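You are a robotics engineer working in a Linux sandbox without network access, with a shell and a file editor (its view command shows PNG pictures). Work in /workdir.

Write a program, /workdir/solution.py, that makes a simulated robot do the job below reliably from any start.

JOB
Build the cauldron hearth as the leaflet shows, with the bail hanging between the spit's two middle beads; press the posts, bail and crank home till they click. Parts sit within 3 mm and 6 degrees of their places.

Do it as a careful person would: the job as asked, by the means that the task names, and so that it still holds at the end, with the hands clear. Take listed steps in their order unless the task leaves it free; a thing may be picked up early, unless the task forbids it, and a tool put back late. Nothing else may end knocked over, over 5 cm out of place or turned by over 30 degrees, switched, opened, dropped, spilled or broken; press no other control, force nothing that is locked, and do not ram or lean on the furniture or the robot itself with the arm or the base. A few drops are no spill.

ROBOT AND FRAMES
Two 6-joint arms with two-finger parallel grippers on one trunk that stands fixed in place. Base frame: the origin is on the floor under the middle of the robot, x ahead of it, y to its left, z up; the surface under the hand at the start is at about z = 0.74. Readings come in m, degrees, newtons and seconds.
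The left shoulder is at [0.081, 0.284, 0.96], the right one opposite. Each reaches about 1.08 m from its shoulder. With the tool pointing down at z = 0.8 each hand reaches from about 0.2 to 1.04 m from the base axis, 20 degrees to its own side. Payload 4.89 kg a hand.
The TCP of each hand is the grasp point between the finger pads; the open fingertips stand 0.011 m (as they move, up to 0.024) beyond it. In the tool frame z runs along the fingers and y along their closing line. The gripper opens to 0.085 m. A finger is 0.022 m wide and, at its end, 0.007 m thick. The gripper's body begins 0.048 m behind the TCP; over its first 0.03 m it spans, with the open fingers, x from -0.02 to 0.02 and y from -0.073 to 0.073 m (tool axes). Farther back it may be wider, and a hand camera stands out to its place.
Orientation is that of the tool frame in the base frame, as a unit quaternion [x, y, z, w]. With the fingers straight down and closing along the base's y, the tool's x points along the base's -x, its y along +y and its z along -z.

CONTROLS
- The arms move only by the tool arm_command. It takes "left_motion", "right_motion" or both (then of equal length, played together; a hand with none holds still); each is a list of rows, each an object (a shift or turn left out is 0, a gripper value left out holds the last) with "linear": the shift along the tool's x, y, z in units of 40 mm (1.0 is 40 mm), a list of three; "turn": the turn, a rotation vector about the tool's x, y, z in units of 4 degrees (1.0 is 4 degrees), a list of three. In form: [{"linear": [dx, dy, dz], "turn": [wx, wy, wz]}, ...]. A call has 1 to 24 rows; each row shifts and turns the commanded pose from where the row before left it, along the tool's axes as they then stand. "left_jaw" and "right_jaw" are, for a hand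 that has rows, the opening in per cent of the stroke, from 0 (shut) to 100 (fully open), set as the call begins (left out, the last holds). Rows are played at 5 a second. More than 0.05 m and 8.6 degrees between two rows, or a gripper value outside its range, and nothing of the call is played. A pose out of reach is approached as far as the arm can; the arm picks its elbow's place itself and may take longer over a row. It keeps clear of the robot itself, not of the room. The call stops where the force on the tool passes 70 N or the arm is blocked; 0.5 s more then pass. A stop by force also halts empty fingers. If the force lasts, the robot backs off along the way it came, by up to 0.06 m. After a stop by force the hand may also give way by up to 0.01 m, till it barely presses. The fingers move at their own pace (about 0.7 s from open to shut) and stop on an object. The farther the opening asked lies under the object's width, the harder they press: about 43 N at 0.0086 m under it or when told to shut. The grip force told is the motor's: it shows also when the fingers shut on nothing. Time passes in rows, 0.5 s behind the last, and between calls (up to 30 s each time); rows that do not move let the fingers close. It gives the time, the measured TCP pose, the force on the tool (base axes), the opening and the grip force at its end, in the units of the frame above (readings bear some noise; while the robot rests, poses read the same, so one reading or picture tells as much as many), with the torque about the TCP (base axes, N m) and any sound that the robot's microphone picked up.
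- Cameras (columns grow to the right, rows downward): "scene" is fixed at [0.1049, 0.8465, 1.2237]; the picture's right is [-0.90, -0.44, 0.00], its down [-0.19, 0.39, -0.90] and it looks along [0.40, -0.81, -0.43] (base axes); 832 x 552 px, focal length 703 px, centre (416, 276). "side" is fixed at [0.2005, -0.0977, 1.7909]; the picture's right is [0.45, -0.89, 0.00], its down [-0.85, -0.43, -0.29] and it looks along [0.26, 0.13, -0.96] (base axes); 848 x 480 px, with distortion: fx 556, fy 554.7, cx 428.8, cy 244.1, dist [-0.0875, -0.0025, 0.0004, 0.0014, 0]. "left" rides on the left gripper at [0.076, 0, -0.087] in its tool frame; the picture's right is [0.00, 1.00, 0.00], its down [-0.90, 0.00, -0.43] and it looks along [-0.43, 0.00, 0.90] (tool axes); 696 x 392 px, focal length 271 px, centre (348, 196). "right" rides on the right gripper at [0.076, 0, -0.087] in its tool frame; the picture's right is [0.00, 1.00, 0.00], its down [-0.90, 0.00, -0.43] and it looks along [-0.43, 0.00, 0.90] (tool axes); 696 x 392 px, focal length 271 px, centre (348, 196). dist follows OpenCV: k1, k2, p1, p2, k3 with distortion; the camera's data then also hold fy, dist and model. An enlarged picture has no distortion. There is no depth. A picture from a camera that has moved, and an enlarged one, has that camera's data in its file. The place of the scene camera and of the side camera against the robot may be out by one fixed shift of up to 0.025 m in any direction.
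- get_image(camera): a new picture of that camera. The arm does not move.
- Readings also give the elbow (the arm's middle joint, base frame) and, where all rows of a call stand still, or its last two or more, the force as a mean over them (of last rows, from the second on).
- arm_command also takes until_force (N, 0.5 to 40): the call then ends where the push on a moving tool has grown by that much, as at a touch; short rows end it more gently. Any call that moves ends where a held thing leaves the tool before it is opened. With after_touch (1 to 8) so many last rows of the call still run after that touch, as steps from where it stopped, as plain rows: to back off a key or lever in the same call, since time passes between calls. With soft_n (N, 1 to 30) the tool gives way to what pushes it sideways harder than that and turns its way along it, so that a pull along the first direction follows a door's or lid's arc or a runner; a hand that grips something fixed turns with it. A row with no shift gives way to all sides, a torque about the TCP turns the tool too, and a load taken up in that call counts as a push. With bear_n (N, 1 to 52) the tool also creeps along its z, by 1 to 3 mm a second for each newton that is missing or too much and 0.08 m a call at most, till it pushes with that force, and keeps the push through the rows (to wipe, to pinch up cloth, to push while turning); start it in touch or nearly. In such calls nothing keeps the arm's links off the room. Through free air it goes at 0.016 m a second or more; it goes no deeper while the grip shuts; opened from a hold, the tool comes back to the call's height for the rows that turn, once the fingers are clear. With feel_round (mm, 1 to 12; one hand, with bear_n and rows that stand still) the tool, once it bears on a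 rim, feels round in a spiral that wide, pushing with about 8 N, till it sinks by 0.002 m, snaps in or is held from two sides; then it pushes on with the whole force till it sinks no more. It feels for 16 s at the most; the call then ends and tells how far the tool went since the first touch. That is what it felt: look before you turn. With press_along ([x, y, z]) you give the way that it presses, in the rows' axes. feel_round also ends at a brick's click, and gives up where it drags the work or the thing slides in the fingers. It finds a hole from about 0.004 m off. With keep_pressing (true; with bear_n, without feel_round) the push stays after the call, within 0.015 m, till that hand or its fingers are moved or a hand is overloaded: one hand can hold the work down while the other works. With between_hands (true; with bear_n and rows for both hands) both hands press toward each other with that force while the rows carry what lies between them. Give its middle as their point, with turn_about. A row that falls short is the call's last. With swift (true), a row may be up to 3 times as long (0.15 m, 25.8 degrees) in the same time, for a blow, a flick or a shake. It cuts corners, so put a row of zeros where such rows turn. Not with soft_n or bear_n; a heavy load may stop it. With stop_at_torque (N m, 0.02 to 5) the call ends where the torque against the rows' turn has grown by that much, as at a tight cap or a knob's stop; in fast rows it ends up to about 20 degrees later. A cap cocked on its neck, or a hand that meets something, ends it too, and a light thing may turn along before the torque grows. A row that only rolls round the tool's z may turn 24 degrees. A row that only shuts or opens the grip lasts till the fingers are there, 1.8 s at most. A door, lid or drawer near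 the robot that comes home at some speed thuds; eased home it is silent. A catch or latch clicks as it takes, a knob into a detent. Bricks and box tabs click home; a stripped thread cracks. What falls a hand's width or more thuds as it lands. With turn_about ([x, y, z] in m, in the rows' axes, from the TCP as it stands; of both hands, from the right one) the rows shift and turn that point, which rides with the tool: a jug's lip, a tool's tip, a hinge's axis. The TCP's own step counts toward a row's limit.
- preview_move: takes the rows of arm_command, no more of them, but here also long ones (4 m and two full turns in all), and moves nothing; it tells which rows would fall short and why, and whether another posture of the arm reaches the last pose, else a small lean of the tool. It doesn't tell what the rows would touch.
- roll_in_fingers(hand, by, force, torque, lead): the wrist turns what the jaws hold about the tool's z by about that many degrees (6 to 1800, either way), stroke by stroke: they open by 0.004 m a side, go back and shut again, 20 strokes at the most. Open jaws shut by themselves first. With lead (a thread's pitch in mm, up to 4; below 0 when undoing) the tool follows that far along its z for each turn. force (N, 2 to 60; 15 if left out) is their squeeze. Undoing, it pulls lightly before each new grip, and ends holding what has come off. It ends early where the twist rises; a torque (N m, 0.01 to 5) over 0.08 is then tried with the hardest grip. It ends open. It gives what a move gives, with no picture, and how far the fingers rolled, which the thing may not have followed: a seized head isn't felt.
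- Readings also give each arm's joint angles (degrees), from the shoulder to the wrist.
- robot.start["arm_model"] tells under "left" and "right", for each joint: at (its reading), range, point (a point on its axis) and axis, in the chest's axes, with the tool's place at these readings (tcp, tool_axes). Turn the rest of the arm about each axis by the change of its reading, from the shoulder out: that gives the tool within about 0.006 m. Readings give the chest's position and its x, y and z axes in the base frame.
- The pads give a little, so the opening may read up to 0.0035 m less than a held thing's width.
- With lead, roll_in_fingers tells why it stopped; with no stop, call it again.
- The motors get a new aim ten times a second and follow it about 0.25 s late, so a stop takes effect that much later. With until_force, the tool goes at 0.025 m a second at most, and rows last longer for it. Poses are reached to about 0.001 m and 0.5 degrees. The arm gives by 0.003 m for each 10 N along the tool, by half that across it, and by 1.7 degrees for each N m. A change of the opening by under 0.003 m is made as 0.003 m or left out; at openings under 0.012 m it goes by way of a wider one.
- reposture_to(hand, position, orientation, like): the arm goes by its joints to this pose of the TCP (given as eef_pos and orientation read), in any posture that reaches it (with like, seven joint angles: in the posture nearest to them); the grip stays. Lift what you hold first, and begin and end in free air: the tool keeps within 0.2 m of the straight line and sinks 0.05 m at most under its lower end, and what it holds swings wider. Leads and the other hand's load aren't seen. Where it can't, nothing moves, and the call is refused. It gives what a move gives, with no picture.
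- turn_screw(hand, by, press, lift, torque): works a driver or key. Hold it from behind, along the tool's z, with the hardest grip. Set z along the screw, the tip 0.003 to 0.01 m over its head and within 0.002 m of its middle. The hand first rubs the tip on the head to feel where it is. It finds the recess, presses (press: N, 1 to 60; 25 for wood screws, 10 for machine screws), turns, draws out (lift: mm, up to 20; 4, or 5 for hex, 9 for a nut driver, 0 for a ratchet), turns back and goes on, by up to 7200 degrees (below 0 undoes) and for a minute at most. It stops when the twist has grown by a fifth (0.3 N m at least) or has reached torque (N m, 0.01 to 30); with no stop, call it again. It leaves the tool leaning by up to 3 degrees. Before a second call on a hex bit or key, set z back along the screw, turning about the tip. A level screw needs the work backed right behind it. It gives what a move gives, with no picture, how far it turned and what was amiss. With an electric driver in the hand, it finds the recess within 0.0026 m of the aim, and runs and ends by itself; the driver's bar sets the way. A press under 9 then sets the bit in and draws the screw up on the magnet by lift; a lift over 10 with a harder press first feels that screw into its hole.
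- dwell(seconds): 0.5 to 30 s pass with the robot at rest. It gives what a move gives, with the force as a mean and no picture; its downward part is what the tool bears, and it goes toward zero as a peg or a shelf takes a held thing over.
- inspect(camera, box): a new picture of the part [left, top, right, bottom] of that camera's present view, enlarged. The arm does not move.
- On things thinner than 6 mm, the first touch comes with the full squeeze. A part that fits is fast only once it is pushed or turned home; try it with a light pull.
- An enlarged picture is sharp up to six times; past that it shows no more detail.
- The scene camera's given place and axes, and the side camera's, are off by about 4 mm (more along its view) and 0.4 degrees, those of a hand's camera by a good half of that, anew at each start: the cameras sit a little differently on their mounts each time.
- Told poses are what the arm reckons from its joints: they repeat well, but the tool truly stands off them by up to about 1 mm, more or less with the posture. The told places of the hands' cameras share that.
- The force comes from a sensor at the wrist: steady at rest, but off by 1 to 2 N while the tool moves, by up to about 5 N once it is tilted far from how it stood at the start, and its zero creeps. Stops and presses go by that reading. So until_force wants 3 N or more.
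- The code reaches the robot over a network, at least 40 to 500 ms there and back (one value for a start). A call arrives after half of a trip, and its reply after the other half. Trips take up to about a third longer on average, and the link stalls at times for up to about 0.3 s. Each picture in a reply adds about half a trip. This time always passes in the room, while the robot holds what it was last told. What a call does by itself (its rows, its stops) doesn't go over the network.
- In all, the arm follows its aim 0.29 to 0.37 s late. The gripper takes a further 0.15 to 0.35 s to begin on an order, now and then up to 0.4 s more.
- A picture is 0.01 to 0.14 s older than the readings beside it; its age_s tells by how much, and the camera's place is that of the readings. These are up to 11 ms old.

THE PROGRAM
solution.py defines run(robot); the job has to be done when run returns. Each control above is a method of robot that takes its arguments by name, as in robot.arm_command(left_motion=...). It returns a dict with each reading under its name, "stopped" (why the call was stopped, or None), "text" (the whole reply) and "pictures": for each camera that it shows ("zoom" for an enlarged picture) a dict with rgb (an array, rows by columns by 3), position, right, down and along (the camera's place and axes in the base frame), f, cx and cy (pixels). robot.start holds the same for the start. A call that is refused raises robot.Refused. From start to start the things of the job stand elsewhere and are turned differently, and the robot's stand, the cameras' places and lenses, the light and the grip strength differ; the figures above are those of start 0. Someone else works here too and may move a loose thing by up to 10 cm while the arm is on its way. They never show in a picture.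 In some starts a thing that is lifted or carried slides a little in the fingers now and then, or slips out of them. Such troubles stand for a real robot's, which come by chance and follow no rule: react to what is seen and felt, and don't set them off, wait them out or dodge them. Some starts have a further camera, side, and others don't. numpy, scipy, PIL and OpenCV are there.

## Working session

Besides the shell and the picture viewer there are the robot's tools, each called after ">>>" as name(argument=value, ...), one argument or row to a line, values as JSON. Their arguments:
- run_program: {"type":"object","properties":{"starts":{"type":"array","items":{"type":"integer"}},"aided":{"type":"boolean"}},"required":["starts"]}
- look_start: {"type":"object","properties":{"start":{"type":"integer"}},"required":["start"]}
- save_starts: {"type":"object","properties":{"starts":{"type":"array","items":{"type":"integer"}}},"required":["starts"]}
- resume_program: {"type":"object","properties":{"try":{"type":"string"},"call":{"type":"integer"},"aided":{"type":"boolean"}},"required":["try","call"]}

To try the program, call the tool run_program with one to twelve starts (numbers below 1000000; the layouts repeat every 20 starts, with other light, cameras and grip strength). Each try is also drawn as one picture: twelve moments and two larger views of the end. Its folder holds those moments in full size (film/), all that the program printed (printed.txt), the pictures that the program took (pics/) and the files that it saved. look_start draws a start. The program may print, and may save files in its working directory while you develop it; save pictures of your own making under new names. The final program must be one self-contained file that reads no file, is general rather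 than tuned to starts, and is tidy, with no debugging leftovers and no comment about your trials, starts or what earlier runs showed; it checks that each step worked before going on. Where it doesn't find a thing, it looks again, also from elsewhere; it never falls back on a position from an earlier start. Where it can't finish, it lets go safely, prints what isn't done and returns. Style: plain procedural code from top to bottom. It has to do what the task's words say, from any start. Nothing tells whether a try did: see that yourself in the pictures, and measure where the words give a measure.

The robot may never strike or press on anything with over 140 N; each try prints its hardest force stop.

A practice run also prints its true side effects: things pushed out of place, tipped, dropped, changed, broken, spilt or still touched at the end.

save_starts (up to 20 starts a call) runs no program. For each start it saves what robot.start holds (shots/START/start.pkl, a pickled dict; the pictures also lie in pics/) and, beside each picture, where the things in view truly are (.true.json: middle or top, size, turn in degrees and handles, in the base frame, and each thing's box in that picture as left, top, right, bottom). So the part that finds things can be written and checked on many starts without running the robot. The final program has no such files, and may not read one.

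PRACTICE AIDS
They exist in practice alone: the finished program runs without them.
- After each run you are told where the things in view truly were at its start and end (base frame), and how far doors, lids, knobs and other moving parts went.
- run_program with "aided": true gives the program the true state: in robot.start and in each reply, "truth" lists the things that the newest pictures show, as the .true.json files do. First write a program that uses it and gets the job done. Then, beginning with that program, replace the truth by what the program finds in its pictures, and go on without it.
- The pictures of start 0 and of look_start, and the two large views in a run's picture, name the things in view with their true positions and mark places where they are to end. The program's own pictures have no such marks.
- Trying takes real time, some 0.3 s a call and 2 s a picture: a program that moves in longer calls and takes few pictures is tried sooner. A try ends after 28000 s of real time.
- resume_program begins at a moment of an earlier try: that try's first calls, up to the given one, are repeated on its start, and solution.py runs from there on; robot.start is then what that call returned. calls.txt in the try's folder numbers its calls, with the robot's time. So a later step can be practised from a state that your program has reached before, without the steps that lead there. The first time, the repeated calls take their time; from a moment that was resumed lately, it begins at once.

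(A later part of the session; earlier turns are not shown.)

```bash
cd /workdir/dev; cat src/80_steps.py src/90_main.py
```

```text
# ---------------------------------------------------------------- taking a thing and putting it down

LUMPS = ('stone', 'pumpkin')
GEARS = ('big gear', 'little gear')
# Tilts in degrees from which these fall back upright.
TIPPING = {'light': (24, 44), 'stone': (20, 38), 'pumpkin': (18, 34), 'plug': (18, 34),
           'big gear': (30, 56, 73), 'little gear': (30, 52, 63)}


def step_aside(hand):
    """Moves the empty hand a little, for a picture from another side. False if there is no room."""
    boxes, around = hand_boxes(hand['width'], 0), obstacles()
    for up, aside in ((15, 45), (15, -45), (50, 45), (50, -45), (60, 0)):
        T = at(0, 0, up) @ hand['pose'] @ at(0, aside)
        if joints_for(hand, T) is not None and all(min(clearance(P, boxes, around)) > 0.01 for P in line(hand, T)):
            sweep(hand, line(hand, T, 0.03))
            return True
    return False


def two_views(hand, thing):
    """Close pictures of a thing from where the hand is and from a little aside."""
    views = [look(hand['name'], cloud_of(thing), 0.012)]
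    return views + [look(hand['name'], cloud_of(thing), 0.012)] if step_aside(hand) else views


def free_places(thing, up, rise=6 * MM):
    """Poses of a thing with this direction up, a little over the spots where the mat has most room."""
    grid = apply(ROOM['mat']['pose'], plan_grid((-0.21, -0.31), (0.04, 0.32), 0.02).reshape(-1, 3))
    taken = np.r_[obstacles(family(thing)).data, cloud_of(ROOM['base'])]
    room = np.minimum(cKDTree(taken[:, :2]).query(grid[:, :2])[0] - thing['kind']['radius'], 0.07)
    worth = room - 0.06 * np.linalg.norm((grid - middle_of(thing))[:, :2], axis=1)
    rest, places = resting(thing['kind'].get('bare', thing['kind']), up), []
    for _ in range(3):
        spot = grid[worth.argmax()]
        outward = heading((spot - middle_of(ROOM['base'])) * Y) - heading(rest[:3, 2])
        ways = range(-30, 31, 15) if 80 < angle(up, Z) < 160 else range(0, 360, 30)
        places += [shift(spot + rise * Z) @ turn(Z, outward + a) @ rest for a in ways]
        worth[np.linalg.norm(grid - spot, axis=1) < 0.1] -= 0.1
    return places


def ready(thing):
    """Whether a thing can be taken as it lies. Those whose tilt doesn't show in the fingers have to stand level."""
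    return thing['name'] not in LUMPS + GEARS or angle(thing['pose'][:3, 2], Z) < 4


def plan_for(thing, goals, hands):
    """A grip that reaches one of the goals or, failing that, one that puts the thing down in a handier way."""
    plan, pose, entry = ready(thing) and plan_grip(thing, goals, hands), thing['pose'], thing['kind'].get('bare', thing['kind'])
    free = [hand for hand in HANDS.values() if not hand['load']]
    ups = [entry['rests'][0], *(turn(Y, a)[:3, :3] @ Z for a in TIPPING.get(thing['name'], ())), *entry['rests'][1:]]

    def handy(place):
        move_thing(thing, laid(entry, place))
        direct = ready(thing) and plan_grip(thing, goals, hands, np.inf)
        move_thing(thing, pose)
        return direct

    for up in () if plan else ups:
        places = free_places(thing, up)
        if not plan and plan_grip(thing, places, free, np.inf):
            places = [place for place in places if handy(place)]
            plan = places and plan_grip(thing, places, free)
    for up in sorted(ups, key=lambda up: abs(angle(up, Z) - angle(pose[2, :3], Z)) < 20):
        plan = plan or plan_grip(thing, free_places(thing, up), free)
    if not plan:
        raise Trouble(f'there is no grip for the {thing["name"]}')
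    return plan


def approach(thing, plan):
    """Brings the open hand to where it can go straight in to this grip."""
    T = plan['pose']
    tips = apply(T, [0, 0, fingertip(plan['width'])])
    height = max(0.045, cloud_of(*family(thing))[:, 2].max() - tips[2] + 0.025)
    park(other(plan['hand']))
    travel(plan['hand'], shift(way_out(T) * height) @ T, loosened(plan['width'] + 4 * MM))


def reach_in(hand, T, width, pinch):
    """Goes straight in to a grip, and feels for the floor if the fingertips have to be close to it. False if blocked.

    pinch: the fingers come in nearly shut and stay on the floor, for a wire that lies flat.
    """
    near = shift(8 * MM * way_out(T)) @ T
    if touch(hand, near, 8, 5 * MM):
        return False
    sweep(hand, [near], width + 3.5 * MM if pinch else None)
    if touch(hand, T, 8, 3 * MM):
        return False
    check_place(hand, T)
    if clearance(T, hand_boxes(width, 0)[:1], obstacles())[1] < 1.4 * MM:
        touch(hand, at(0, 0, -5) @ T, 3, MM)
        log('floor', tw(T, hand['pose']), hand['force'])
        if not pinch:
            sweep(hand, [at(0, 0, 0.4) @ hand['aim'] @ shift(0, 0, fingertip(hand['width']) - fingertip(width))])
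    return True


def grip(thing, plan):
    """Goes in to a grip, shuts the fingers and lifts. False if the fingers do not come round the thing."""
    hand, T, above = plan['hand'], plan['pose'], plan['hand']['aim']
    log('grip', thing['name'], hand['name'], 'cost', round(plan['cost'], 2), 'tilt', round(angle(T[:3, 2], -Z)), T[:3, 3], 'in part', plan['tool'][:3, 2], plan['width'])
    pinch = thing['name'] == 'bail' and plan['width'] > 0.01
    if reach_in(hand, T, plan['width'], pinch):
        set_jaw(hand, plan['width'] - 3 * MM if pinch else 0)
        log('closed', hand['width'], hand['squeeze'], hand['force'], twist_between(T, hand['pose'])[:3] / MM)
        if abs(hand['width'] - plan['width']) < min(2 * MM + MM * pinch, 0.4 * plan['width']) and hand['squeeze'] > 3:
            offset = shift((inv(hand['pose']) @ T)[:3, 3] * [1, 0, 1])
            hand.update(load=thing, grip=offset @ inv(plan['tool']), gripping=hand['width'], sag=0.03,
                        origin=(thing['kind'], T @ inv(plan['tool'])))
            thing.update(kind=thing['kind'].get('bare', thing['kind']), on=None)
            carry(hand, way_off(hand))
            return True
        set_jaw(hand, loosened(plan['width'] + 4 * MM))
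    log('MISSED', thing['name'])
    sweep(hand, line(hand, above))
    return False


def take(thing, goals, hands):
    """Grips a thing so that it can be put at one of the goals, and lifts it. Gives the hand that holds it."""
    misses = 0
    for _ in range(7):
        for hand in hands:
            if hand['load'] is thing:
                return hand
        plan = plan_for(thing, goals, hands)
        hand, direct = plan['hand'], plan['goals'] is goals
        approach(thing, plan)
        views = [] if thing['on'] else two_views(hand, thing)
        if views and not refit(thing, screen(views, *family(thing))):
            STATE['close views'] = views
            raise Trouble(f'the {thing["name"]} is not where it was')
        plan = (ready(thing) or not direct) and plan_grip(thing, plan['goals'], [hand])
        if plan:
            approach(thing, plan)
            if not grip(thing, plan):
                misses += 1
            elif not direct:
                put_down(hand, plan['goals'])
        if misses > 1:
            break
    raise Trouble(f'the {thing["name"]} cannot be gripped')


def carry(hand, poses):
    sweep(hand, poses)
    check_load(hand)


def slipped(hand):
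    return hand['width'] < 0.5 * hand['gripping'] or hand['squeeze'] < 3


def check_load(hand):
    move_thing(hand['load'], hand['pose'] @ hand['grip'])
    if slipped(hand):
        raise Trouble(f'the {hand["load"]["name"]} has slipped out')


def choose(hand, poses):
    """The number of the pose at which the load is best let go."""
    k = best_goal(hand, poses, hand['grip'], hand['width'], obstacles(carried(hand)), 3)[1]
    if k is None:
        raise Trouble(f'the {hand["load"]["name"]} is not held in a way that lets it be put in its place')
    return k


def let_go(hand, host, pose, away):
    move_thing(hand['load'], pose)
    hand['load']['on'], hand['load'] = host, None
    set_jaw(hand, loosened(hand['gripping']))
    sweep(hand, line(hand, shift(away) @ hand['aim']))


def put_down(hand, places):
    place = places[choose(hand, places)]
    T = place @ inv(hand['grip'])
    log('put down', hand['load']['name'], place[:3, 3], 'tilt', round(angle(place[:3, 2], Z)), 'tool', round(angle(T[:3, 2], -Z)))
    travel(hand, at(0, 0, 18) @ T)
    room = clearance(T, hand_boxes(hand['width'], 0), obstacles())[1]
    touch(hand, shift(-min(room, 0.02) * Z) @ T, 3, 3 * MM)
    log('  let go at', tw(T, hand['pose']), round(room / MM, 1))
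    check_load(hand)
    for part in carried(hand):
        part['on'] = None
    let_go(hand, None, laid(hand['load']['kind'], place), 0.04 * way_out(T))


def set_aside(hand):
    """Puts the load down on the mat, in a way that it can lie or else just as it is held."""
    thing = hand['load']
    drop = cloud_of(thing)[:, 2].min() - cloud_of(*carried(hand))[:, 2].min()
    for up, rise in [(up, 0.004) for up in thing['kind']['rests']] + [(thing['pose'][2, :3], 0.015)]:
        places = free_places(thing, up, drop + rise)
        if best_goal(hand, places, hand['grip'], hand['width'], obstacles(carried(hand)))[1] is not None:
            break
    put_down(hand, places)


# ---------------------------------------------------------------- bringing a thing to its place

def compare(views, thing, slack, hosts, tag, changes=()):
    """Fits a thing and its hosts to a picture from the scene camera, which comes first, and to those from a hand.

    changes: shifts and turns of the thing to try unless it fits very well.
    Gives the thing's pose, or None if it is not there, and the first host's.
    """
    views = screen(views, thing, *hosts)
    form, host = joined(hosts), hosts[0]
    trials = []

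    def best_with(guesses, reach, handicap=0.02):
        for part_pose, host_pose in guesses:
            part = body(thing['kind']['form'], part_pose, *slack)
            seat, pair = body(form, host_pose, [2, 2, 0.8], [0.4, 0.4, 3]), views[1:] + [dict(views[0])]
            fit(pair, [part, seat], reach * MM, [(pair[-1:], 1.5, 0.02)])
            trials.append((merit(part) + merit(seat) - handicap, part, seat, pair))
        return max(trials, key=lambda trial: trial[0])[1:]

    part, seat, pair = best_with([(thing['pose'], host['pose'])], 4, 0)
    if min(seat['scores'], default=0) < 0.75:
        part, seat, pair = best_with([(part['pose'], host['pose'])], 1.5, 0)
    if min(part['score'], seat['score']) < 0.6:
        part, seat, pair = best_with([(thing['pose'], host['pose'])], 10)
    if min(part['scores'], default=0) < 0.8:
        seat = max((trial[2] for trial in trials), key=merit)
        part, seat, pair = best_with([(thing['pose'] @ change, seat['pose']) for change in changes], 4, 0.04)
    if host['kind']['symmetry']:
        part, seat, pair = best_with([(part['pose'], host['pose'] @ twin) for twin in host['kind']['twins']], 4)
    if thing['kind']['symmetry']:
        part, seat, pair = best_with([(part['pose'] @ twin, seat['pose']) for twin in thing['kind']['twins']], 3)
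    snap(tag + thing['name'], pair, [part, seat])
    log(tag, thing['name'], np.round(part['scores'], 2), np.round(seat['scores'], 2), 'part', tw(thing['pose'], part['pose']), 'host', tw(host['pose'], seat['pose']), [t[1] is part for t in trials].index(True), len(trials))
    if max(seat['scores'], default=0) < (0.5 if len(hosts) == 1 else 0.3):
        raise Moved(f'the {host["name"]} is not where it was')
    move_thing(host, nudged(host['pose'], twist_between(host['pose'], seat['pose']) * [1, 1, 0, 0, 0, 1]))
    there = max(part['scores'], default=0) > (0.4 if thing['name'] in GEARS else 0.5)
    return part['pose'] if there else None, seat['pose']


def measure(hand, hosts, points):
    """Finds how the load sits in the fingers and where its hosts are, as this hand reckons. Gives the first one's pose."""
    check_load(hand)
    thing = hand['load']
    pads = hand['pose'] @ shift(0, 0, fingertip(hand['width']) - 6 * MM)
    lump, gear = thing['name'] in LUMPS, thing['name'] in GEARS
    slack = ([0.05, 0.05, 4], 0.05) if lump else ([2, 2, 0.05], 0.1, thing['pose']) if gear else ([2, 0.4, 2], [2, 6, 3], pads)
    ups = [thing['pose'][2, :3], hand['origin'][1][2, :3]]
    changes = [shift(-up * slide) for up in ups[:1 + (angle(*ups) > 30)]
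               for slide in MM * np.array([4, 9, 15, 22, 30, 40]) if slide < thing['kind']['radius']]
    pivot = inv(thing['pose']) @ pads
    changes += [pivot @ turn(Y, a) @ inv(pivot) for a in (8, -8, 16, -16) if not lump and not gear]
    points = np.r_[cloud_of(thing), points]
    views = [look('scene', points), look(hand['name'], points)]
    if hand['width'] < 8 * MM:
        half, tip = hand['width'] / 2 / MM + 1, fingertip(hand['width']) / MM
        dark_gap = shape([block((-11, 11), (-half, half), (tip - 62, tip - 1))]), hand['pose']
        views = [dict(view, screens=view['screens'] + [dark_gap]) for view in views]
    part, seat = compare(views, thing, slack, hosts, 'measure_', changes)
    if part is None or abs(hand['width'] - hand['gripping']) > 2.5 * MM:
        hand['sag'] = 0.07
        raise Trouble(f'the {thing["name"]} is not to be made out in the fingers')
    if not lump or part[2, 3] < thing['pose'][2, 3] - 2.5 * MM:
        hand['grip'] = inv(hand['pose']) @ part
    return seat


def round_about(T):
    return apply(T, MM * np.array(ring(30, 0)))


def line_up(hand, hosts, goal, lead):
    """Brings the load to its goal (a pose in the first host's frame) shifted by lead. Gives the tool's pose for the goal."""
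    back = shift(unit(lead) * [0.016, 0.016, 0.03])
    travel(hand, back @ shift(lead) @ hosts[0]['pose'] @ goal @ inv(hand['grip']))
    for k in range(5):
        T = measure(hand, hosts, round_about(hosts[0]['pose'] @ goal)) @ goal @ inv(hand['grip'])
        error = length(twist_between(hand['aim'], shift(lead) @ T)[:3])
        if error > 3 * MM and touch(hand, shift(lead) @ T, 6, 4 * MM):
            log('touched early', tw(T, hand['pose']))
            carry(hand, line(hand, back @ hand['aim']))
            continue
        settle(hand, shift(lead) @ T)
        if k > 0 and error < 1.2 * MM or k > 2:
            return T
    raise Trouble(f'the {hand["load"]["name"]} cannot be lined up with its seat')


def misplacement(hand, thing, hosts, changes=()):
    """By how much a thing is off the pose that it should have on its hosts (a twist), or None if it is not near that."""
    goal, points = inv(hosts[0]['pose']) @ thing['pose'], np.r_[cloud_of(thing), round_about(thing['pose'])]
    views = [look('scene', points), look(hand['name'], points)]
    part, seat = compare(views, thing, (3, 5), hosts, 'sits_', changes)
    if (part is None or length((part - seat @ goal)[:3, 3]) > 1.5 * MM) and step_aside(hand):
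        part, seat = compare(views + [look(hand['name'], points)], thing, (3, 5), hosts, 'sits_', changes)
    log('SITS', thing['name'], None if part is None else tw(seat @ goal, part))
    return None if part is None else twist_between(seat @ goal, part)


def short_of(hand, T, out):
    return (hand['pose'] - T)[:3, 3] @ out


def press_down(hand, thing, newtons):
    """Presses on the top of a thing with the shut fingers."""
    top = apply(thing['pose'], [0, 0, thing['kind']['cloud'][:, 2].max()]) + fingertip(0) * Z
    poses = [frame(top, -Z, side * thing['pose'][:3, 0]) for side in (1, -1)]
    k = best_of(hand, [(T, 0.045 * Z) for T in poses], hand_boxes(0, 0), obstacles(family(thing)))[1]
    if k is not None:
        travel(hand, at(0, 0, 45) @ poses[k], 0)
        touch(hand, at(0, 0, -8) @ poses[k])
        bear(hand, newtons)
        log('pressed', newtons, tw(poses[k], hand['pose']), hand['force'])
        sweep(hand, line(hand, at(0, 0, 45) @ poses[k]))


def work_in(hand, T, depth, degrees):
    """Leans the load off the rim of its seat, slides its low corner against the seat's wall and rights it there."""
    foot = T @ hand['grip'] @ shift(0, 0, hand['load']['kind']['cloud'][:, 2].min() + depth)
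    way = (foot @ turn(Z, degrees))[:3, 0]

    def leaning(offset, lean, rise=0.0):
        tilt = shift(foot[:3, 3]) @ turn(np.cross(Z, way), lean) @ shift(-foot[:3, 3])
        return shift(way * offset * MM + rise * MM * Z) @ tilt @ shift(depth * Z) @ T

    sweep(hand, line(hand, at(0, 0, 2) @ hand['aim']) + [leaning(-1.3, 4, 2.5)])
    touch(hand, leaning(-1.3, 4, -3), 4, MM)
    log('  leaned', tw(T, hand['pose']))
    path = [leaning(x, 4) for x in np.linspace(-1.3, 2.2, 10)] + [leaning(x, a) for x, a in np.linspace((2.2, 4), (0, 0), 9)]
    bear(hand, 5, [shift((hand['aim'] - path[0])[2, 3] * Z) @ P for P in path])


def insert(hand, host, goal, depth, click):
    """Lowers the load into its seat, which is so deep, and pushes till it clicks or is down. False if it doesn't go in."""
    for degrees in (0, 180, 45, 225) if hand['load']['name'] in LUMPS else (45, 225, 135, 315):
        T = line_up(hand, [host], goal, (depth + 3 * MM) * Z)
        STATE['clicked'] = False
        touch(hand, at(0, 0, -3) @ T)
        log('in', tw(T, hand['pose']), hand['force'])
        check_load(hand)
        if short_of(hand, T, Z) > depth - 2.5 * MM and host is ROOM['base']:
            work_in(hand, T, depth, degrees)
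            log('worked', tw(T, hand['pose']), hand['force'], DEV['text'])
        if short_of(hand, T, Z) < depth - 2.5 * MM or STATE['clicked']:
            for newtons in (10, 15, 20):
                if not (STATE['clicked'] if click else short_of(hand, T, Z) < MM):
                    bear(hand, newtons)
                    log('bear', newtons, tw(T, hand['pose']), hand['force'], DEV['text'])
            return True
        carry(hand, line(hand, at(0, 0, 8) @ hand['aim']))
    return False


def nearest_loose(name, point):
    """The thing of this name that a hand holds already, or else the loose one that is nearest to the point."""
    held = [hand['load'] for hand in HANDS.values() if hand['load'] and hand['load']['name'] == name]
    loose = [thing for thing in THINGS if thing['name'] == name and not thing['on']]
    return min(held or loose, key=lambda thing: length(middle_of(thing) - point))


def fit_in(name, host, goal, depth, click=False):
    """Puts a part down into its seat on the host, so many mm deep, and sees that it sits there."""
    thing = nearest_loose(name, (host['pose'] @ goal)[:3, 3])
    goals = [goal @ spin for spin in alike(name)]
    hand = take(thing, [host['pose'] @ goal for goal in goals], list(HANDS.values()))
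    goal = goals[choose(hand, [host['pose'] @ goal for goal in goals])]
    thing['seat'] = host['pose'] @ goal
    if not insert(hand, host, goal, depth * MM, click):
        raise Trouble(f'the {name} does not go in')
    let_go(hand, host, host['pose'] @ goal, 0.045 * Z)
    for force in (30, 50, 50, None):
        error = misplacement(hand, thing, [host])
        if error is not None and length(error[:3]) < 1.8 * MM and (STATE['clicked'] or not click or force is None):
            return thing
        if not (force and (name == 'plug' if error is None else length(error[:2]) < 4 * MM)):
            break
        press_down(hand, thing, force)
    thing['on'] = None
    raise Trouble(f'the {name} does not sit in its place')


# ---------------------------------------------------------------- the job

TRIES = 6


def get_clear(hand, keep):
    """Takes a hand out of the way. What it still holds is kept or else put down on the mat."""
    play(hand, [hand['aim']])
    thing = hand['load']
    if thing and slipped(hand):
        for part in family(thing):
            part['on'] = None
        thing['kind'], hand['load'] = hand['origin'][0], None
        move_thing(thing, hand['origin'][1])
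    elif thing and thing['on']:
        hand['load'] = None
    if not hand['load']:
        set_jaw(hand, min(STROKE, loosened(hand['width'])))
    if hand['pose'][2, 3] < HIGH - 0.04:
        sweep(hand, line(hand, shift(0.04 * (Z if hand['load'] else way_out(hand['aim']))) @ hand['aim'], 0.008))
    if hand['load'] and not keep:
        check_load(hand)
        set_aside(hand)
    park(hand)


def attempt(step, *details):
    """Does a step. After a mishap it clears the hands, looks where everything is and tries again."""
    mishap = None
    for tries in range(TRIES):
        try:
            if mishap:
                print(f'Trying again, as {mishap}.')
                for hand in HANDS.values():
                    get_clear(hand, tries < 3 and (isinstance(mishap, Moved) or len(carried(hand)) > 1))
                look_round()
            return step(*details)
        except Trouble as trouble:
            log('TROUBLE', trouble, [l.split(', in ')[1] for l in traceback.format_exc().split('\n') if ', in ' in l and 'File' in l])
            mishap = trouble
    raise mishap


def leaflet():
    """The steps in the leaflet's order: what each is called, the function that does it and its arguments."""
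    base, cauldron = ROOM['base'], named('cauldron')
    seats = [('light', base, at(0, 0, -5), 5)]
    seats += [('stone', base, at(*peg), 7) for peg in PEGS['stone']]
    seats += [('headstone', base, at(48, -72) @ turn(Z, 90), 9.5)]
    seats += [(name, base, at(*peg), 7) for name in ('broom', 'pumpkin') for peg in PEGS[name]]
    seats += [('post', base, at(0, y), 9.5, True) for y in (72, -72)]
    seats += [('plug', cauldron, PLUG_SEAT, 35.5), ('bail', cauldron, BAIL_SEAT, 6.5, True)]
    places = [('big gear', 76), ('little gear', 87), ('crank', 98, True)]
    return ([(seat[0], fit_in, *seat) for seat in seats] + [('spit with the cauldron', hang, named('spit'), cauldron)]
            + [(place[0], slide_on, *place) for place in places])


def undone(steps, parts):
    """The numbers of the steps whose part is not in its place."""
    return [k for k in range(len(steps)) if not any(part['on'] and part.get('step') == k for part in parts)]


def look_over():
    for hand in HANDS.values():
        get_clear(hand, False)
    look_round()


def build(steps, parts):
    """Does the steps in their order, then looks the hearth over and makes good what has come off meanwhile."""
    for _ in range(len(steps) + TRIES):
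        number = undone(steps, parts)[0]
        log('STEP', steps[number][0])
        attempt(*steps[number][1:])['step'] = number
        checkpoint(f's{number + 1}')
        if not undone(steps, parts):
            attempt(look_over)
        if not undone(steps, parts):
            return
    raise Trouble('parts keep coming off')


def run(robot):
    robot = Counted(robot)  # DEV
    connect(robot)
    steps, parts = [('the whole hearth',)], []
    try:
        survey()
        steps, parts = leaflet(), list(THINGS)
        checkpoint('survey')
        build(steps, parts)
        print('The hearth is built.')
    except Trouble as trouble:
        print(f'Stopped, as {trouble}. Not done: {", ".join(steps[k][0] for k in undone(steps, parts)) or "the last check"}.')
    for hand in HANDS.values() if 'base' in ROOM else ():
        try:
            get_clear(hand, False)
        except Trouble as trouble:
            print(f'The {hand["name"]} hand is not clear, as {trouble}.')
```

```bash
cd /workdir/dev; cat mk mkr mks eR.py; grep -n "push\|ON SPIT\|threaded\|hub\|STEP\|TROUBLE" /workdir/runs/034_start121/log.txt | tail -60
```

```text
#!/bin/bash
cd /workdir/dev; cat src/*.py devlog.py "$@" > ../solution.py; python3 -c "import ast;ast.parse(open('/workdir/solution.py').read())" && python3 -m pyflakes ../solution.py 2>/dev/null; wc -l ../solution.py
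#!/bin/bash
# mkr RUN TAG main.py : build with the state blob embedded
cd /workdir/dev
python3 - "$1" "$2" > /tmp/blob.py <<'P'
import sys,zlib,base64
b=open(f'/workdir/runs/{sys.argv[1]}/state_{sys.argv[2]}.pkl','rb').read()
print('BLOB = '+repr(base64.b64encode(zlib.compress(b,9)).decode()))
P
./mk /tmp/blob.py $3; grep "CHECKPOINT $2\$" ../runs/$1/log.txt; ls -la ../solution.py | cut -c20-45
#!/bin/bash
# mks RUN TAG FIRST [LAST]: resume build that does the steps FIRST..LAST
cd /workdir/dev; echo "FIRST, LAST = $3, ${4:-None}" > /tmp/fl.py; ./mkr $1 $2 "/tmp/fl.py eR.py"
def run(robot):
    DEV['raw'] = True
    restore(BLOB, Counted(robot))
    try:
        steps = leaflet()[FIRST:LAST]
        for k, step in enumerate(steps):
            log('STEP', step[0])
            attempt(*step[1:])
            checkpoint(f's{FIRST + k + 1}')
        for hand in HANDS.values(): get_clear(hand, False)
    except Exception:
        log(traceback.format_exc()); print(traceback.format_exc()[-200:])
146:[740s c403] STEP bail
158:[792s c432] STEP spit with the cauldron
174:[883s c480] STEP big gear
181:[937s c505] threaded 6.3
182:[954s c510]   push 25.7 [-0.  0. -0.] [0. 0. 0.] 0.0 False
183:[955s c511]   push 23.5 [0.3 0.  0.1] [0.  0.1 0. ] 0.1 False
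184:[956s c512]   push 23.4 [-0.4 -0.   0.2] [-0.2 -0.9  0. ] 2.9 False
185:[958s c513]   push 23.5 [-0.  -0.   0.1] [-0.6 -1.4 -0.1] 6.8 False
186:[959s c514]   push 23.5 [-0.1 -0.  -0.2] [ 0.  -1.9  0.1] 12.3 False
187:[960s c515]   push 21.8 [-0.2 -0.  -0.3] [-0.1 -1.8  0.1] 13.8 False
188:[962s c516]   push 19.0 [-0.6 -0.   0.2] [-0.2 -1.1 -0.2] 13.7 False
189:[963s c517]   push 16.6 [-0.1 -0.  -0.4] [-0.2 -0.3 -0.3] 13.4 False
190:[965s c518]   push 13.9 [0.2 0.  0.1] [-0.1 -0.2 -0.1] 13.4 False
191:[966s c519]   push 9.2 [ 0.9  0.  -0. ] [0.3 1.1 0.1] 8.3 False
192:[967s c520]   push 9.1 [0.2 0.  0.1] [ 0.2  0.3 -0.1] 12.0 False
193:[969s c521]   push 8.1 [-0.1 -0.  -0. ] [ 0.1 -0.2 -0.1] 13.5 False
194:[970s c522]   push 6.4 [0.2 0.  0.1] [ 0.2 -0.2 -0.1] 13.6 False
195:[972s c523]   push 4.5 [-0.5 -0.  -0. ] [ 0.  -0.3 -0.2] 14.1 False
196:[973s c524]   push 2.8 [ 0.2  0.  -0. ] [ 0.1 -0.2 -0.1] 13.7 False
197:[974s c525]   push 0.3 [ 0.2  0.  -0.1] [ 0.1 -0.2 -0.1] 13.5 False
203:[1006s c543] ON SPIT big gear 2.1 0.0 False
204:[1037s c554]   push 5.1 [ 0.1  0.  -0.1] [0. 0. 0.] 0.0 False
205:[1038s c555]   push 3.7 [1.  0.  0.9] [0.1 0.  0. ] -0.2 False
206:[1040s c556]   push 3.2 [-0.5 -0.   0.2] [-0.3 -1.2  0.1] 2.7 False
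207:[1041s c557]   push 3.0 [-0.4 -0.   0.1] [ 0.  -1.2 -0.1] 6.9 False
208:[1042s c558]   push 3.1 [ 0.1  0.  -0. ] [-0.1 -1.6 -0.1] 12.4 False
209:[1044s c559]   push -0.3 [-0.2 -0.   0.2] [ 0.  -0.5 -0.5] 9.7 False
214:[1064s c572] ON SPIT big gear -1.2 0.0 True
216:[1064s c572] STEP little gear
224:[1117s c598] threaded 4.9
225:[1137s c606]   push 15.9 [ 0.1  0.  -0. ] [0. 0. 0.] 0.0 False
226:[1139s c607]   push 14.6 [ 0.2  0.  -0.1] [ 0.  -0.4  0. ] 1.3 False
227:[1140s c608]   push 14.6 [ 0.1  0.  -0.1] [-0.1 -1.  -0.1] 5.7 False
228:[1142s c609]   push 14.5 [-0.5 -0.  -0.2] [-0.3 -1.6 -0.5] 10.0 False
229:[1143s c610]   push 13.4 [-0.4 -0.  -0.3] [-0.2 -1.4 -0.1] 12.8 False
230:[1144s c611]   push 11.4 [-0. -0. -0.] [-0.2 -1.4 -0.1] 13.2 False
231:[1146s c612]   push 8.5 [ 0.1  0.  -0.1] [-0.1 -0.6  0.3] 13.2 False
232:[1147s c613]   push 6.3 [-0.6 -0.   0.3] [-0.1 -0.1  0. ] 13.7 False
233:[1148s c614]   push 0.5 [ 0.4  0.  -0. ] [0.4 1.2 0. ] 7.6 False
234:[1150s c615]   push 0.5 [ 0.5  0.  -0. ] [0.1 1.  0. ] 7.0 False
235:[1151s c616]   push 0.5 [0.4 0.  0.1] [0.  0.4 0.2] 9.2 False
236:[1152s c617]   push 0.3 [0.5 0.  0.1] [0.4 0.1 0.1] 7.7 False
241:[1177s c632] ON SPIT little gear -0.1 0.0 True
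243:[1177s c632] STEP crank
250:[1234s c656] threaded 5.8
251:[1253s c661]   push 7.9 [0.8 0.  0.1] [0. 0. 0.] 0.0 False
252:[1254s c662]   push 6.1 [0.3 0.  0.2] [-0.1  0.   0. ] 0.5 False
253:[1255s c663]   push 5.4 [-0.1 -0.  -0.2] [ 0.  -0.7  0.1] 2.8 False
254:[1257s c664]   push 5.2 [ 0.1  0.  -0.1] [ 0.  -0.9  0.1] 6.6 False
255:[1258s c665]   push 4.8 [0.  0.  0.3] [ 0. -1.  0.] 11.5 False
256:[1260s c666]   push 2.3 [ 1.6  0.1 -2.3] [-1.1 -1.5 -1.2] 10.2 False
257:[1261s c667]   push 2.2 [ 1.2  0.  -2.3] [-1.  -1.8 -1.2] 14.3 False
258:[1262s c668]   push 1.8 [ 0.8  0.  -2. ] [-1.  -1.9 -1.2] 20.0 False
260:[1264s c669]   push 0.6 [ 0.9  0.  -1.8] [-1.  -1.8 -1.3] 22.2 True
264:[1294s c687] TROUBLE the spit does not lie in the forks ['attempt', 'slide_on', 'look_down']
277:[1363s c727] TROUBLE the spit does not lie in the forks ['attempt', 'slide_on', 'look_down']
290:[1436s c769] TROUBLE the spit does not lie in the forks ['attempt', 'slide_on', 'look_down']
303:[1501s c806] TROUBLE the spit does not lie in the forks ['attempt', 'slide_on', 'look_down']
316:[1574s c849] TROUBLE the spit does not lie in the forks ['attempt', 'slide_on', 'look_down']
329:[1639s c886] TROUBLE the spit does not lie in the forks ['attempt', 'slide_on', 'look_down']
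```

```bash
cd /workdir/dev; cat src/50_arm.py; cat src/30_parts.py
```

```text
# ---------------------------------------------------------------- the arms and the cameras

DOWN = frame([0, 0, 0], -Z, -X)
MOUNT = frame([0.0758, 0, -0.0874], [-0.43, 0, 0.9028], Y)
STROKE = 0.085
JOINTS = [0, 1, 3, 4, 5, 6]
STATE = {}
HANDS = {}
CAMERAS = {}


class Trouble(Exception):
    """A step went wrong; the text says how."""


class Moved(Trouble):
    """What a part was to go on has been moved."""


def connect(robot):
    STATE['robot'] = robot
    chest = np.array(robot.start['chest position'])
    for name, side in (('left', 1), ('right', -1)):
        model = robot.start['arm_model'][name]
        axes = np.array(model['tool_axes'])
        HANDS[name] = dict(name=name, side=side, zero=np.array(model['at'])[JOINTS], load=None, sag=0.0, barred=[],
                           limits=np.array(model['range'])[JOINTS], pivots=np.array(model['point'])[JOINTS] + chest,
                           axes=unit(np.array(model['axis'])[JOINTS]),
                           zero_pose=frame(model['tcp'] + chest, axes[2], axes[0]))
    for name in ('left', 'right', 'scene'):
        CAMERAS[name] = dict(correction=np.eye(4))
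        CAMERAS[name]['first'] = as_view(robot.start['pictures'][name], CAMERAS[name])
    take_readings(robot.start)
    for hand in HANDS.values():
        hand.update(aim=hand['pose'], readings=0)


def other(hand):
    return HANDS['left' if hand['name'] == 'right' else 'right']


def take_readings(reply):
    for name, hand in HANDS.items():
        hand['pose'] = shift(reply[name + '_eef_pos'])
        hand['pose'][:3, :3] = Rotation.from_quat(reply[name + '_orientation']).as_matrix()
        hand['joints'] = np.array(reply[name + '_joint angles'])[JOINTS]
        hand['force'] = np.array(reply.get(name + '_mean force') or reply[name + '_wrist_force'])
        hand['width'], hand['squeeze'] = reply[name + '_gripper_width'], reply[name + '_gripper_force']
    STATE['clicked'] = STATE.get('clicked') or any(word in str(reply.get('heard')) for word in ('snap', 'click'))


def forward(hand, joints):
    """The tool's pose at these joint angles, with a point on each joint's axis and those axes."""
    T, pivots, axes = np.eye(4), [], []
    turns = Rotation.from_rotvec(hand['axes'] * np.radians(joints - hand['zero'])[:, None]).as_matrix()
    for R, pivot, axis in zip(turns, hand['pivots'], hand['axes']):
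        pivots.append(apply(T, pivot))
        axes.append(T[:3, :3] @ axis)
        link = shift(pivot - R @ pivot)
        link[:3, :3] = R
        T = T @ link
    return T @ hand['zero_pose'], np.array(pivots), np.array(axes)


def room_by_stand(hand, T, wrist):
    """How much room is left between the robot's own stand and the hand at T, with its wrist."""
    shoulder, back = hand['pivots'][0], apply(T, [0, 0, -0.08])
    over = np.linalg.norm(np.maximum((np.array([back, wrist]) - shoulder - [0.04, 0, -0.16]) * [1, 0, 1], 0), axis=1)
    return min(*(over - [0.11, 0.065]), length((back - shoulder)[:2]) - 0.16)


def joints_for(hand, T, near=(0, 15, 110, 125, 90, 0), spare=6):
    """The joint angles that reach T with the elbow up, or None unless they have so many degrees to spare."""
    if spare and any(length(twist_between(T, P) * [1, 1, 1, 0.1, 0.1, 0.1]) < 0.03 for P in hand['barred']):
        return None
    joints = np.array(near, float)
    weights = np.array([1, 1, 1, 0.25, 0.25, 0.25])
    for _ in range(30):
        now, pivots, axes = forward(hand, joints)
        error = twist_between(now, T)
        if length(error * weights) < 0.5 * MM:
            break
        spin = axes[5] @ error[3:]
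        if abs(spin) > 0.3:
            joints[5] += np.degrees(spin)
            continue
        J = (np.c_[np.cross(axes, now[:3, 3] - pivots), axes] * weights).T
        step = np.degrees(np.linalg.solve(J.T @ J + 1e-5 * np.eye(6), J.T @ (error * weights)))
        joints += step * min(1, 20 / abs(step).max())
    else:
        return None
    joints[5] = (joints[5] + 180) % 360 - 180
    low = np.maximum(hand['limits'][:, 0], [-125, -65, 14, -66, 12, -180]) + spare
    high = np.minimum(hand['limits'][:, 1], [62, 95, 180, 265, 168, 180]) - spare
    fits = (joints > low).all() and (joints < high).all() and room_by_stand(hand, T, pivots[4]) > 3 * MM * spare
    return joints if fits else None


def between(A, B, step=0.04, degrees=8.0):
    """Evenly spaced poses from A (left out) to B."""
    twist = twist_between(A, B)
    count = int(np.ceil(max(length(twist[:3]) / step, np.degrees(length(twist[3:])) / degrees, 0.5)))
    return [nudged(A, twist * (k + 1) / count) for k in range(count)]


def rows_to(hand, poses):
    steps = [twist_between(np.eye(4), inv(A) @ B) for A, B in zip([hand['aim']] + poses, poses)]
    return [dict(linear=(s[:3] / 0.04).tolist(), turn=(np.degrees(s[3:]) / 4).tolist()) for s in steps]


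def play(hand, poses, opening=None, **options):
    """Sends the tool on through the poses, till a call is stopped. Gives why it was, or None."""
    if opening is not None:
        options[hand['name'] + '_jaw'] = float(np.clip(100 * opening / STROKE, 0, 100))
    rows = rows_to(hand, poses)
    for k in range(0, len(rows), 24):
        try:
            reply = STATE['robot'].arm_command(**{hand['name'] + '_motion': rows[k:k + 24]}, **options)
        except STATE['robot'].Refused as refusal:
            hand.update(aim=hand['pose'], readings=0)
            raise Trouble(f'a move was refused: {refusal}')
        take_readings(reply)
        if reply['stopped'] or 'bear_n' in options:
            hand.update(aim=hand['pose'], readings=0)
            return reply['stopped']
    if length(twist_between(hand['aim'], poses[-1])) > 0.05:
        hand['readings'] = 0
    hand['aim'] = poses[-1]
    return None


def move_both(hand, T, U):
    """A short step of this hand to T and of the other one to U."""
    second = other(hand)
    stopped = play(hand, [T] * 3, **{second['name'] + '_motion': rows_to(second, [U] * 3)})
    second.update(aim=second['pose'] if stopped else U, readings=0)
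    if stopped:
        raise Trouble(f'the hands were stopped: {stopped}')


def line(hand, T, step=0.015):
    return between(hand['aim'], T, step)


def set_jaw(hand, opening):
    play(hand, [hand['aim']], opening)


def sweep(hand, poses, opening=None):
    """A move through free air. The joints move in small steps, so the aim is taken as the mean of the readings."""
    stopped = play(hand, poses + poses[-1:] * 2, opening)
    if stopped:
        raise Trouble(f'the {hand["name"]} hand was stopped: {stopped}')
    hand['readings'] += 1
    error = twist_between(hand['aim'], hand['pose'])
    hand['aim'] = nudged(hand['aim'], error / (hand['readings'] if length(error[:3]) < MM else 1))


def settle(hand, T):
    """Brings the tool to T, which is near, and corrects what the arm falls short by."""
    for _ in range(3):
        error = twist_between(hand['aim'], T)
        if length(error[:3]) < 0.15 * MM and length(error[3:]) < 0.003:
            return
        sweep(hand, line(hand, T))
    check_place(hand, T)


def check_place(hand, T):
    if length(twist_between(hand['pose'], T)[:3]) > 3 * MM:
        hand['barred'].append(T)
        raise Trouble(f'the {hand["name"]} hand does not get to its place')


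def touch(hand, T, newtons=5, step=1.5 * MM):
    """Moves straight to T, gently. True if it met something on the way."""
    return bool(play(hand, line(hand, T, step), until_force=newtons))


def bear(hand, newtons, poses=None):
    """Pushes downward with this force, on the spot or while the tool goes through the poses."""
    play(hand, poses or [hand['aim']] * int(3 + newtons / 3), bear_n=newtons, press_along=(-hand['aim'][2, :3]).tolist())


def fingertip(width):
    """How far the fingertips stand beyond the TCP at this opening."""
    return np.sqrt(0.0571 ** 2 - (width / 2 - 0.0055) ** 2) - 0.0326


def fingers(width):
    """The shape of the two fingers in the tool's frame."""
    tip, inner = fingertip(width) / MM, width / 2 / MM
    corner = [(6.5 + 4.5 * np.cos(a), tip - 4.5 + 4.5 * np.sin(a)) for a in np.radians(np.arange(0, 91, 22.5))]
    pad = plate(mirrored([(11, tip - 37.2)] + corner), inner, inner + 6.6)
    back = block((-9.3, 9.3), (tip - 46, tip - 6.7), (inner + 6.6, inner + 13))
    return shape([placed(piece, turn(Z, a) @ ON_EDGE) for piece in (pad, back) for a in (0, 180)])


def lens(name):
    """What a camera takes in as it stands now, without taking a picture."""
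    camera = CAMERAS[name]
    told = HANDS[name]['pose'] @ MOUNT if name in HANDS else camera['first']['told']
    return dict(camera['first'], pose=told @ camera['correction'])


def enlarged(name, box):
    view = as_view(STATE['robot'].inspect(camera=name, box=[int(round(v)) for v in box])['pictures']['zoom'], CAMERAS[name])
    view['screens'] = [(fingers(hand['width']), hand['pose']) for hand in HANDS.values()]
    return view


def look(name, points, margin=8 * MM):
    """A picture from this camera, enlarged round the points."""
    camera = lens(name)
    size = np.array(camera['rgb'].shape[1::-1])
    pixels, depth = project(camera, np.reshape(points, (-1, 3)))
    low, high = np.clip(pixels.min(0), 0, size), np.clip(pixels.max(0), 0, size)
    half = size * np.clip(((high - low) / 2 + margin * camera['f'] / depth.mean()) / size, 1 / 12, 0.5).max()
    middle = np.clip((low + high) / 2, half, size - half)
    return enlarged(name, [*(middle - half), *(middle + half)])


# ---------------------------------------------------------------- the kit (sizes in mm)

ON_EDGE = turn(X, 90)
PEGS = dict(stone=[36 * bearing(72 * k)[:2] for k in range(5)], broom=[(46, 76)], pumpkin=[(-46, 76), (-46, -76)])
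PLUG_SEAT = at(0, 0, 11.5) @ turn(Z, 30)
BAIL_SEAT = at(0, 0, 31.5)


def kind(pieces, colour=None, core=(0,), drawn=(), crease=50, symmetry=0, rests=(Z,), gap=2.5, rough=(0, 0), holder=(), twins=()):
    """A kind of thing. core: the pieces that have its colour. symmetry: how many turns about z look alike, 0 if all.

    rests: for each way that it can lie, which of its directions is up. twins: turns that leave it looking nearly the same.
    holder: what it stands in, the first way up, till it is taken out and becomes the kind under 'bare'.
    """
    inner = []
    for k in core:
        points = cloud([pieces[k]], gap)
        for corners, _ in holder:
            points = points[((points < corners.min(0) - MM) | (points > corners.max(0) + MM)).any(1)]
        for point in points[np.random.default_rng(1).choice(len(points), 48 // len(core))]:
            inner.append(points[np.linalg.norm(points - point, axis=1) < 8 * MM].mean(0))
    points = cloud(pieces, gap)
    middle = (points.min(0) + points.max(0)) / 2
    entry = dict(form=shape(pieces + list(holder), drawn, crease, rough), colour=colour, core=np.array(inner), cloud=points,
                 middle=middle, centre=points.mean(0), radius=np.linalg.norm(points - middle, axis=1).max(),
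                 symmetry=symmetry, rests=rests, twins=twins, lift=0.0)
    if holder:
        stand = cloud(holder)
        entry.update(rests=rests[:1], holder=stand, lift=(points @ rests[0]).min() - (stand @ rests[0]).min(),
                     bare=kind(pieces, colour, core, drawn, crease, symmetry, rests[1:], gap, rough, (), twins))
    return entry


def cut_out(half, thickness):
    return placed(plate(mirrored(half), -thickness / 2, thickness / 2), ON_EDGE)


def gear(inner, outer, colour, rests):
    rim = lathe([(inner + 1, 0), (outer, 0), (outer, 2.4), (inner, 2.4), (inner, 0), (inner + 1, 0)])
    hub = lathe([(3, 0), (5.4, 0), (5.4, 9.6), (5, 10), (2.4, 10), (1.9, 9.5), (1.9, 0.5), (2.4, 0), (3, 0)], 24)
    teeth = [(outer + 1) * bearing(a) for a in range(0, 360, 8)]
    entry = kind([rim, hub], colour, (0, 0, 1), crease=35, rough=(1, outer - 0.5), rests=rests)
    entry['cloud'] = np.r_[entry['cloud'], np.multiply(teeth, MM), (teeth + 2.4 * Z) * MM]
    return entry


def catalogue():
    peg = lathe([(2.95, 0), (2.95, 6.4), (2.35, 7)], 12)
    bead = [(5.8 * np.cos(a), 5.5 * np.sin(a)) for a in np.radians(np.arange(-67.5, 90, 22.5))]
    dome = [(14 * np.cos(a), 26.2 + 14 * np.sin(a)) for a in np.radians(np.arange(0, 90, 15))]
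    bubble = lathe([(3.2 * np.cos(a), 3.2 * np.sin(a)) for a in np.radians(np.arange(0, 90, 22.5))], 16)
    lug = lathe([(4.4, 27.5), (4.4, 38), (2.2, 38), (2.2, 29)], 16)
    pot = [lathe([(12, 5), (20.5, 8.7), (27.4, 18.2), (28.95, 26.2), (27, 34.8), (23.4, 42.5), (25.4, 44.5),
                  (25.4, 46.3), (25.1, 47), (21, 47), (20, 45.9), (20, 11.5)])]
    pot += [placed(lug, at(x, 0)) for x in (-32.1, 32.1)]
    pot += [placed(lathe([(2, 0), (3, 8)], 10), turn(Z, a) @ at(15.7, 0)) for a in (45, 135, 225, 315)]
    plug = [lathe([(18, 0), (19.4, 1.5), (19.4, 29.6), (18, 31.1), (7.05, 31.2), (7.05, 42), (5, 48.2)])]
    plug += [placed(bubble, turn(Z, a) @ at(13.25, 0, 31)) for a in range(0, 360, 60)]
    bail = [rod((x, 0, 25.5), (0, 0, 62.3), 1.4) for x in (-32, 32)] + [rod((x, 0, 0), (x, 0, 25.5), 1.4) for x in (-32, 32)]
    askew = [turn(Z, a) for a in (9, -9, 18, -18)]
    return {
        'mat': kind([block((-259, 259), (-359, 359), (-6, 0))], 'mat', symmetry=2, gap=40),
        'leaflet': kind([placed(block((0, 3), (-210, 210), (8, 305)), turn(Y, 30)), block((0, 197), (-210, 210), (0, 2)),
                         placed(plate([(8, 2), (190, 2), (125, 200)], -150, 150), ON_EDGE)], 'white', symmetry=1, gap=10),
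        'base': kind([block((-66, 66), (-100, 100), (-16, 0))] + [placed(peg, at(*p)) for p in sum(PEGS.values(), [])],
                     'slate', symmetry=1, gap=3.5,
                     drawn=[ring(18.4, 0), oblong(0, 72, 12.15, 3.15), oblong(0, -72, 12.15, 3.15),
                            oblong(48, -72, 3.15, 9.15)]),
        'light': kind([lathe([(16.8, 0), (18, 1.2), (18, 13.8), (16.8, 15)]),
                       lathe([(2.4, 15), (4, 19), (3.6, 24), (0.2, 33)], 12)], 'ember', crease=35,
                      rests=(Z, X, X - Z)),
        'stone': kind([lathe([(9.7, 0), (10.7, 4.3), (10.6, 10), (8.7, 13.3), (5, 15)], 24)], 'grey', crease=60, rough=(0.7, 4.5),
                      drawn=[ring(3.1, 0)], rests=(Z, X, -Z)),
        'pumpkin': kind([lathe([(10, 0), (12.5, 3.7), (13.8, 9.4), (12.5, 15.4), (8.5, 19.3), (3, 20)], 24),
                         lathe([(2.2, 19), (2.2, 25)], 10)], 'orange', crease=60, rough=(0.5, 4.5),
                        drawn=[ring(3.1, 0)], rests=(Z, X, 0.7 * X - Z)),
        'broom': kind([lathe([(10.7, 0), (9.8, 13.8), (6.8, 27.2), (4.5, 33.4)], 24),
                       lathe([(2.33, 33.4), (2.33, 92)], 12)], 'straw', crease=60, rough=(0.45, 4),
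                      rests=(Z, X + 0.09 * Z)),
        'headstone': kind([cut_out([(9, -9.5), (9, 0), (14, 0)] + dome + [(0, 40.2)], 6)], 'white', symmetry=2,
                          rests=(Z, Z, Y, X), holder=[block((-15.3, 15.3), (-9.3, 9.3), (-9.5, 0))]),
        'post': kind([cut_out([(11, -9.5), (12, -8.5), (12, 0), (18, 0), (18, 5), (8, 22), (7, 120), (12, 144), (7.5, 144),
                               (1.85, 134), (1.85, 131.3), (0.8, 130)], 6)], 'brown', symmetry=2, rests=(Z, Y, Z),
                     holder=[block((-24.3, 24.3), (-9.3, 9.3), (-9.5, 14.5))]),
        'cauldron': kind(pot, 'black', (0, 0, 1, 2), crease=40, symmetry=2, twins=askew),
        'full cauldron': kind(pot + [placed(piece, PLUG_SEAT) for piece in plug] + [placed(piece, BAIL_SEAT) for piece in bail],
                              'black', (0, 0, 1, 2), crease=40, symmetry=2, rests=(Z, Y), twins=askew),
        'plug': kind(plug, 'green', crease=35, symmetry=6, rests=(Z, X, X - 0.77 * Z), twins=[turn(Z, a) for a in (15, 30, 45)]),
        'bail': kind(bail, 'wire', (0, 1), symmetry=2, rests=(Z, Y, Z), gap=1.5,
                     holder=[block((x - 7, x + 7), (-7, 7), (0, 14)) for x in (-32, 32)]),
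        'spit': kind([placed(lathe(bead, 20), at(0, 0, z)) for z in (-63.3, -7.4, 7.4, 63.3)]
                     + [lathe([(1.65, -84), (1.65, 108)], 16)], 'red', (0, 1, 2, 3), rests=(X, X), twins=[turn(X, 180)],
                     holder=[block((-15.5, 4), (-10, 10), (z - 4, z + 4)) for z in (-35, 35)]),
        'big gear': gear(13.1, 17.5, 'brass', (Z, -Z)),
        'little gear': gear(8.7, 11.5, 'steel', (Z, -Z, X - Z)),
        'crank': kind([lathe([(7, 0), (7, 13), (6, 14)]), block((5, 22.7), (-3.25, 3.25), (0.5, 5)),
                       placed(lathe([(3.2, 0.3), (3.2, 18.3), (2.5, 19)], 20), at(20.8, 0))], 'red', (0, 0, 1, 2),
                      crease=35, symmetry=1, gap=1.5,
                      rests=(Y - 0.186 * X, -Y - 0.186 * X, Z, 0.2 * X - Z)),
    }


KINDS = catalogue()
KINDS['post']['bare']['colour'] = 'bark'
KINDS['headstone']['bare']['colour'] = 'chalk'
```

```bash
cd /workdir/runs; for d in 034_start1*; do echo "== $d"; awk '/STEP crank/{f=1} f' $d/log.txt | grep "push\|ON SPIT\|threaded\|TROUBLE" | head -14 | sed 's/\[[0-9]*s c[0-9]*\]//' | cut -c1-90 | tail -n +2 | awk 'NR>3'; done | head -130
```

```text
== 034_start120
   push 4.8 [-0.  -0.   0.2] [ 0.  -1.3  0. ] 5.2 False
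   push 4.5 [-0.4 -0.   0.1] [ 0.  -1.8 -0.2] 10.2 False
   push 3.4 [-0.4 -0.  -0. ] [-0.3 -1.8  0.2] 13.5 True
 ON SPIT crank 0.0 44.5 True
 ON SPIT crank -0.1 0.6 True
== 034_start121
   push 5.2 [ 0.1  0.  -0.1] [ 0.  -0.9  0.1] 6.6 False
   push 4.8 [0.  0.  0.3] [ 0. -1.  0.] 11.5 False
   push 2.3 [ 1.6  0.1 -2.3] [-1.1 -1.5 -1.2] 10.2 False
   push 2.2 [ 1.2  0.  -2.3] [-1.  -1.8 -1.2] 14.3 False
   push 1.8 [ 0.8  0.  -2. ] [-1.  -1.9 -1.2] 20.0 False
   push 0.6 [ 0.9  0.  -1.8] [-1.  -1.8 -1.3] 22.2 True
 TROUBLE the spit does not lie in the forks ['attempt', 'slide_on', 'look_down']
 TROUBLE the spit does not lie in the forks ['attempt', 'slide_on', 'look_down']
 TROUBLE the spit does not lie in the forks ['attempt', 'slide_on', 'look_down']
 TROUBLE the spit does not lie in the forks ['attempt', 'slide_on', 'look_down']
== 034_start122
   push 4.9 [-0.7  0.   0.1] [ 0.1 -0.6  0. ] 7.0 False
   push 4.0 [-0.4  0.   0.3] [-0.3 -1.6 -0.2] 7.9 True
 ON SPIT crank -0.4 44.4 True
 ON SPIT crank -0.2 0.8 True
== 034_start123
   push 5.0 [ 0.2 -0.   0.1] [-0.1 -0.8  0.2] 7.7 False
   push 5.1 [ 0.1 -0.   0. ] [-0.5 -1.6 -0.2] 11.8 False
   push 3.6 [-0.1  0.   0.2] [-0.5 -1.6 -0.3] 14.1 True
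 ON SPIT crank -0.1 44.1 True
 ON SPIT crank -0.0 -1.2 True
== 034_start124
   push 4.2 [-0.5  0.  -0.1] [ 0.  -0.4  0. ] 2.6 False
   push 3.8 [ 0. -0.  0.] [ 0.3 -0.6 -0.1] 6.2 False
   push 2.7 [-0.6  0.  -0.2] [ 0.3 -0.7 -0.3] 9.6 False
   push 2.6 [-0.4  0.  -0.2] [ 0.1 -1.  -0.2] 14.0 False
   push 1.4 [-0.5  0.  -0.5] [ 0.1 -1.3 -0.1] 16.8 False
   push 0.0 [-0.7  0.  -0.6] [ 0.  -1.2 -0.1] 17.2 False
 TROUBLE the spit does not lie in the forks ['attempt', 'slide_on', 'look_down']
 TROUBLE the crank is not on the spit ['attempt', 'slide_on']
 threaded 6.4
   push 7.6 [-0. -0. -0.] [0. 0. 0.] 0.0 False
== 034_start125
   push 5.3 [-0.2  0.  -0.1] [-0.2 -0.6  0. ] 7.5 False
   push 4.8 [ 0.1 -0.  -0.1] [-0.1 -1.1  0. ] 11.0 False
   push 4.0 [ 0.2 -0.  -0.1] [ 0.1 -1.5  0.1] 13.0 True
 ON SPIT crank 0.1 42.8 True
 ON SPIT crank 0.0 0.7 True
== 034_start126
   push 4.9 [-0.3 -0.   0. ] [-0.4 -1.1 -0.3] 5.4 False
   push 3.8 [ 0.1  0.  -0.2] [-0.1 -1.4 -0.5] 7.9 True
 ON SPIT crank -0.2 45.8 True
 ON SPIT crank -0.2 -3.9 True
 ON SPIT crank -0.1 0.3 True
== 034_start127
   push 4.2 [-0.3 -0.   0.1] [ 0.1 -0.6  0. ] 6.4 False
   push 3.1 [ 0.   0.  -0.1] [ 0.3 -1.  -0.1] 9.1 False
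   push 2.7 [-0.2 -0.   0.1] [ 0.2 -1.2 -0.1] 11.8 False
   push -1.8 [ 2.   0.1 -1.5] [-1.  -0.4 -0.8] 7.6 False
 ON SPIT crank 1.5 -2.3 False
   push 11.5 [-0.   0.  -0.2] [0. 0. 0.] 0.0 False
   push 9.6 [-0.5 -0.  -0.4] [0. 0. 0.] 0.2 False
   push 8.3 [ 0.2  0.  -0.5] [ 0.  -0.2  0. ] 2.4 False
   push 8.2 [-0.1 -0.  -0.1] [ 0.1 -0.6 -0.3] 6.6 False
   push 7.8 [-0.  -0.  -0.1] [ 0.2 -1.1 -0.4] 11.6 False
== 034_start128
   push 5.5 [-0.2 -0.   0. ] [ 0.1 -2.2  0.1] 6.7 False
   push 5.1 [-0.1 -0.   0. ] [ 0.1 -2.1 -0.1] 11.6 False
   push 2.8 [0.1 0.  0.1] [-0.2 -1.7  0.3] 12.5 True
 ON SPIT crank 0.2 36.5 True
 ON SPIT crank 0.0 0.3 True
== 034_start129
   push 5.4 [-0.5 -0.  -0.1] [ 0.2 -0.9 -0.1] 4.6 False
   push 4.6 [-0.1 -0.   0.2] [-0.3 -1.  -0.2] 8.9 False
   push 3.9 [-0.  -0.   0.2] [-0.6 -1.2 -0.1] 12.6 True
 ON SPIT crank -0.1 41.5 True
 ON SPIT crank -0.2 0.6 True
== 034_start130
   push 5.3 [-0.4 -0.  -0.1] [ 0.  -1.6 -0.1] 6.6 False
   push 4.1 [-0.2 -0.   0.1] [ 0.  -1.6 -0.2] 9.7 True
 ON SPIT crank 0.2 45.0 True
 ON SPIT crank 0.3 -8.8 True
 ON SPIT crank 0.1 0.5 True
== 034_start131
```

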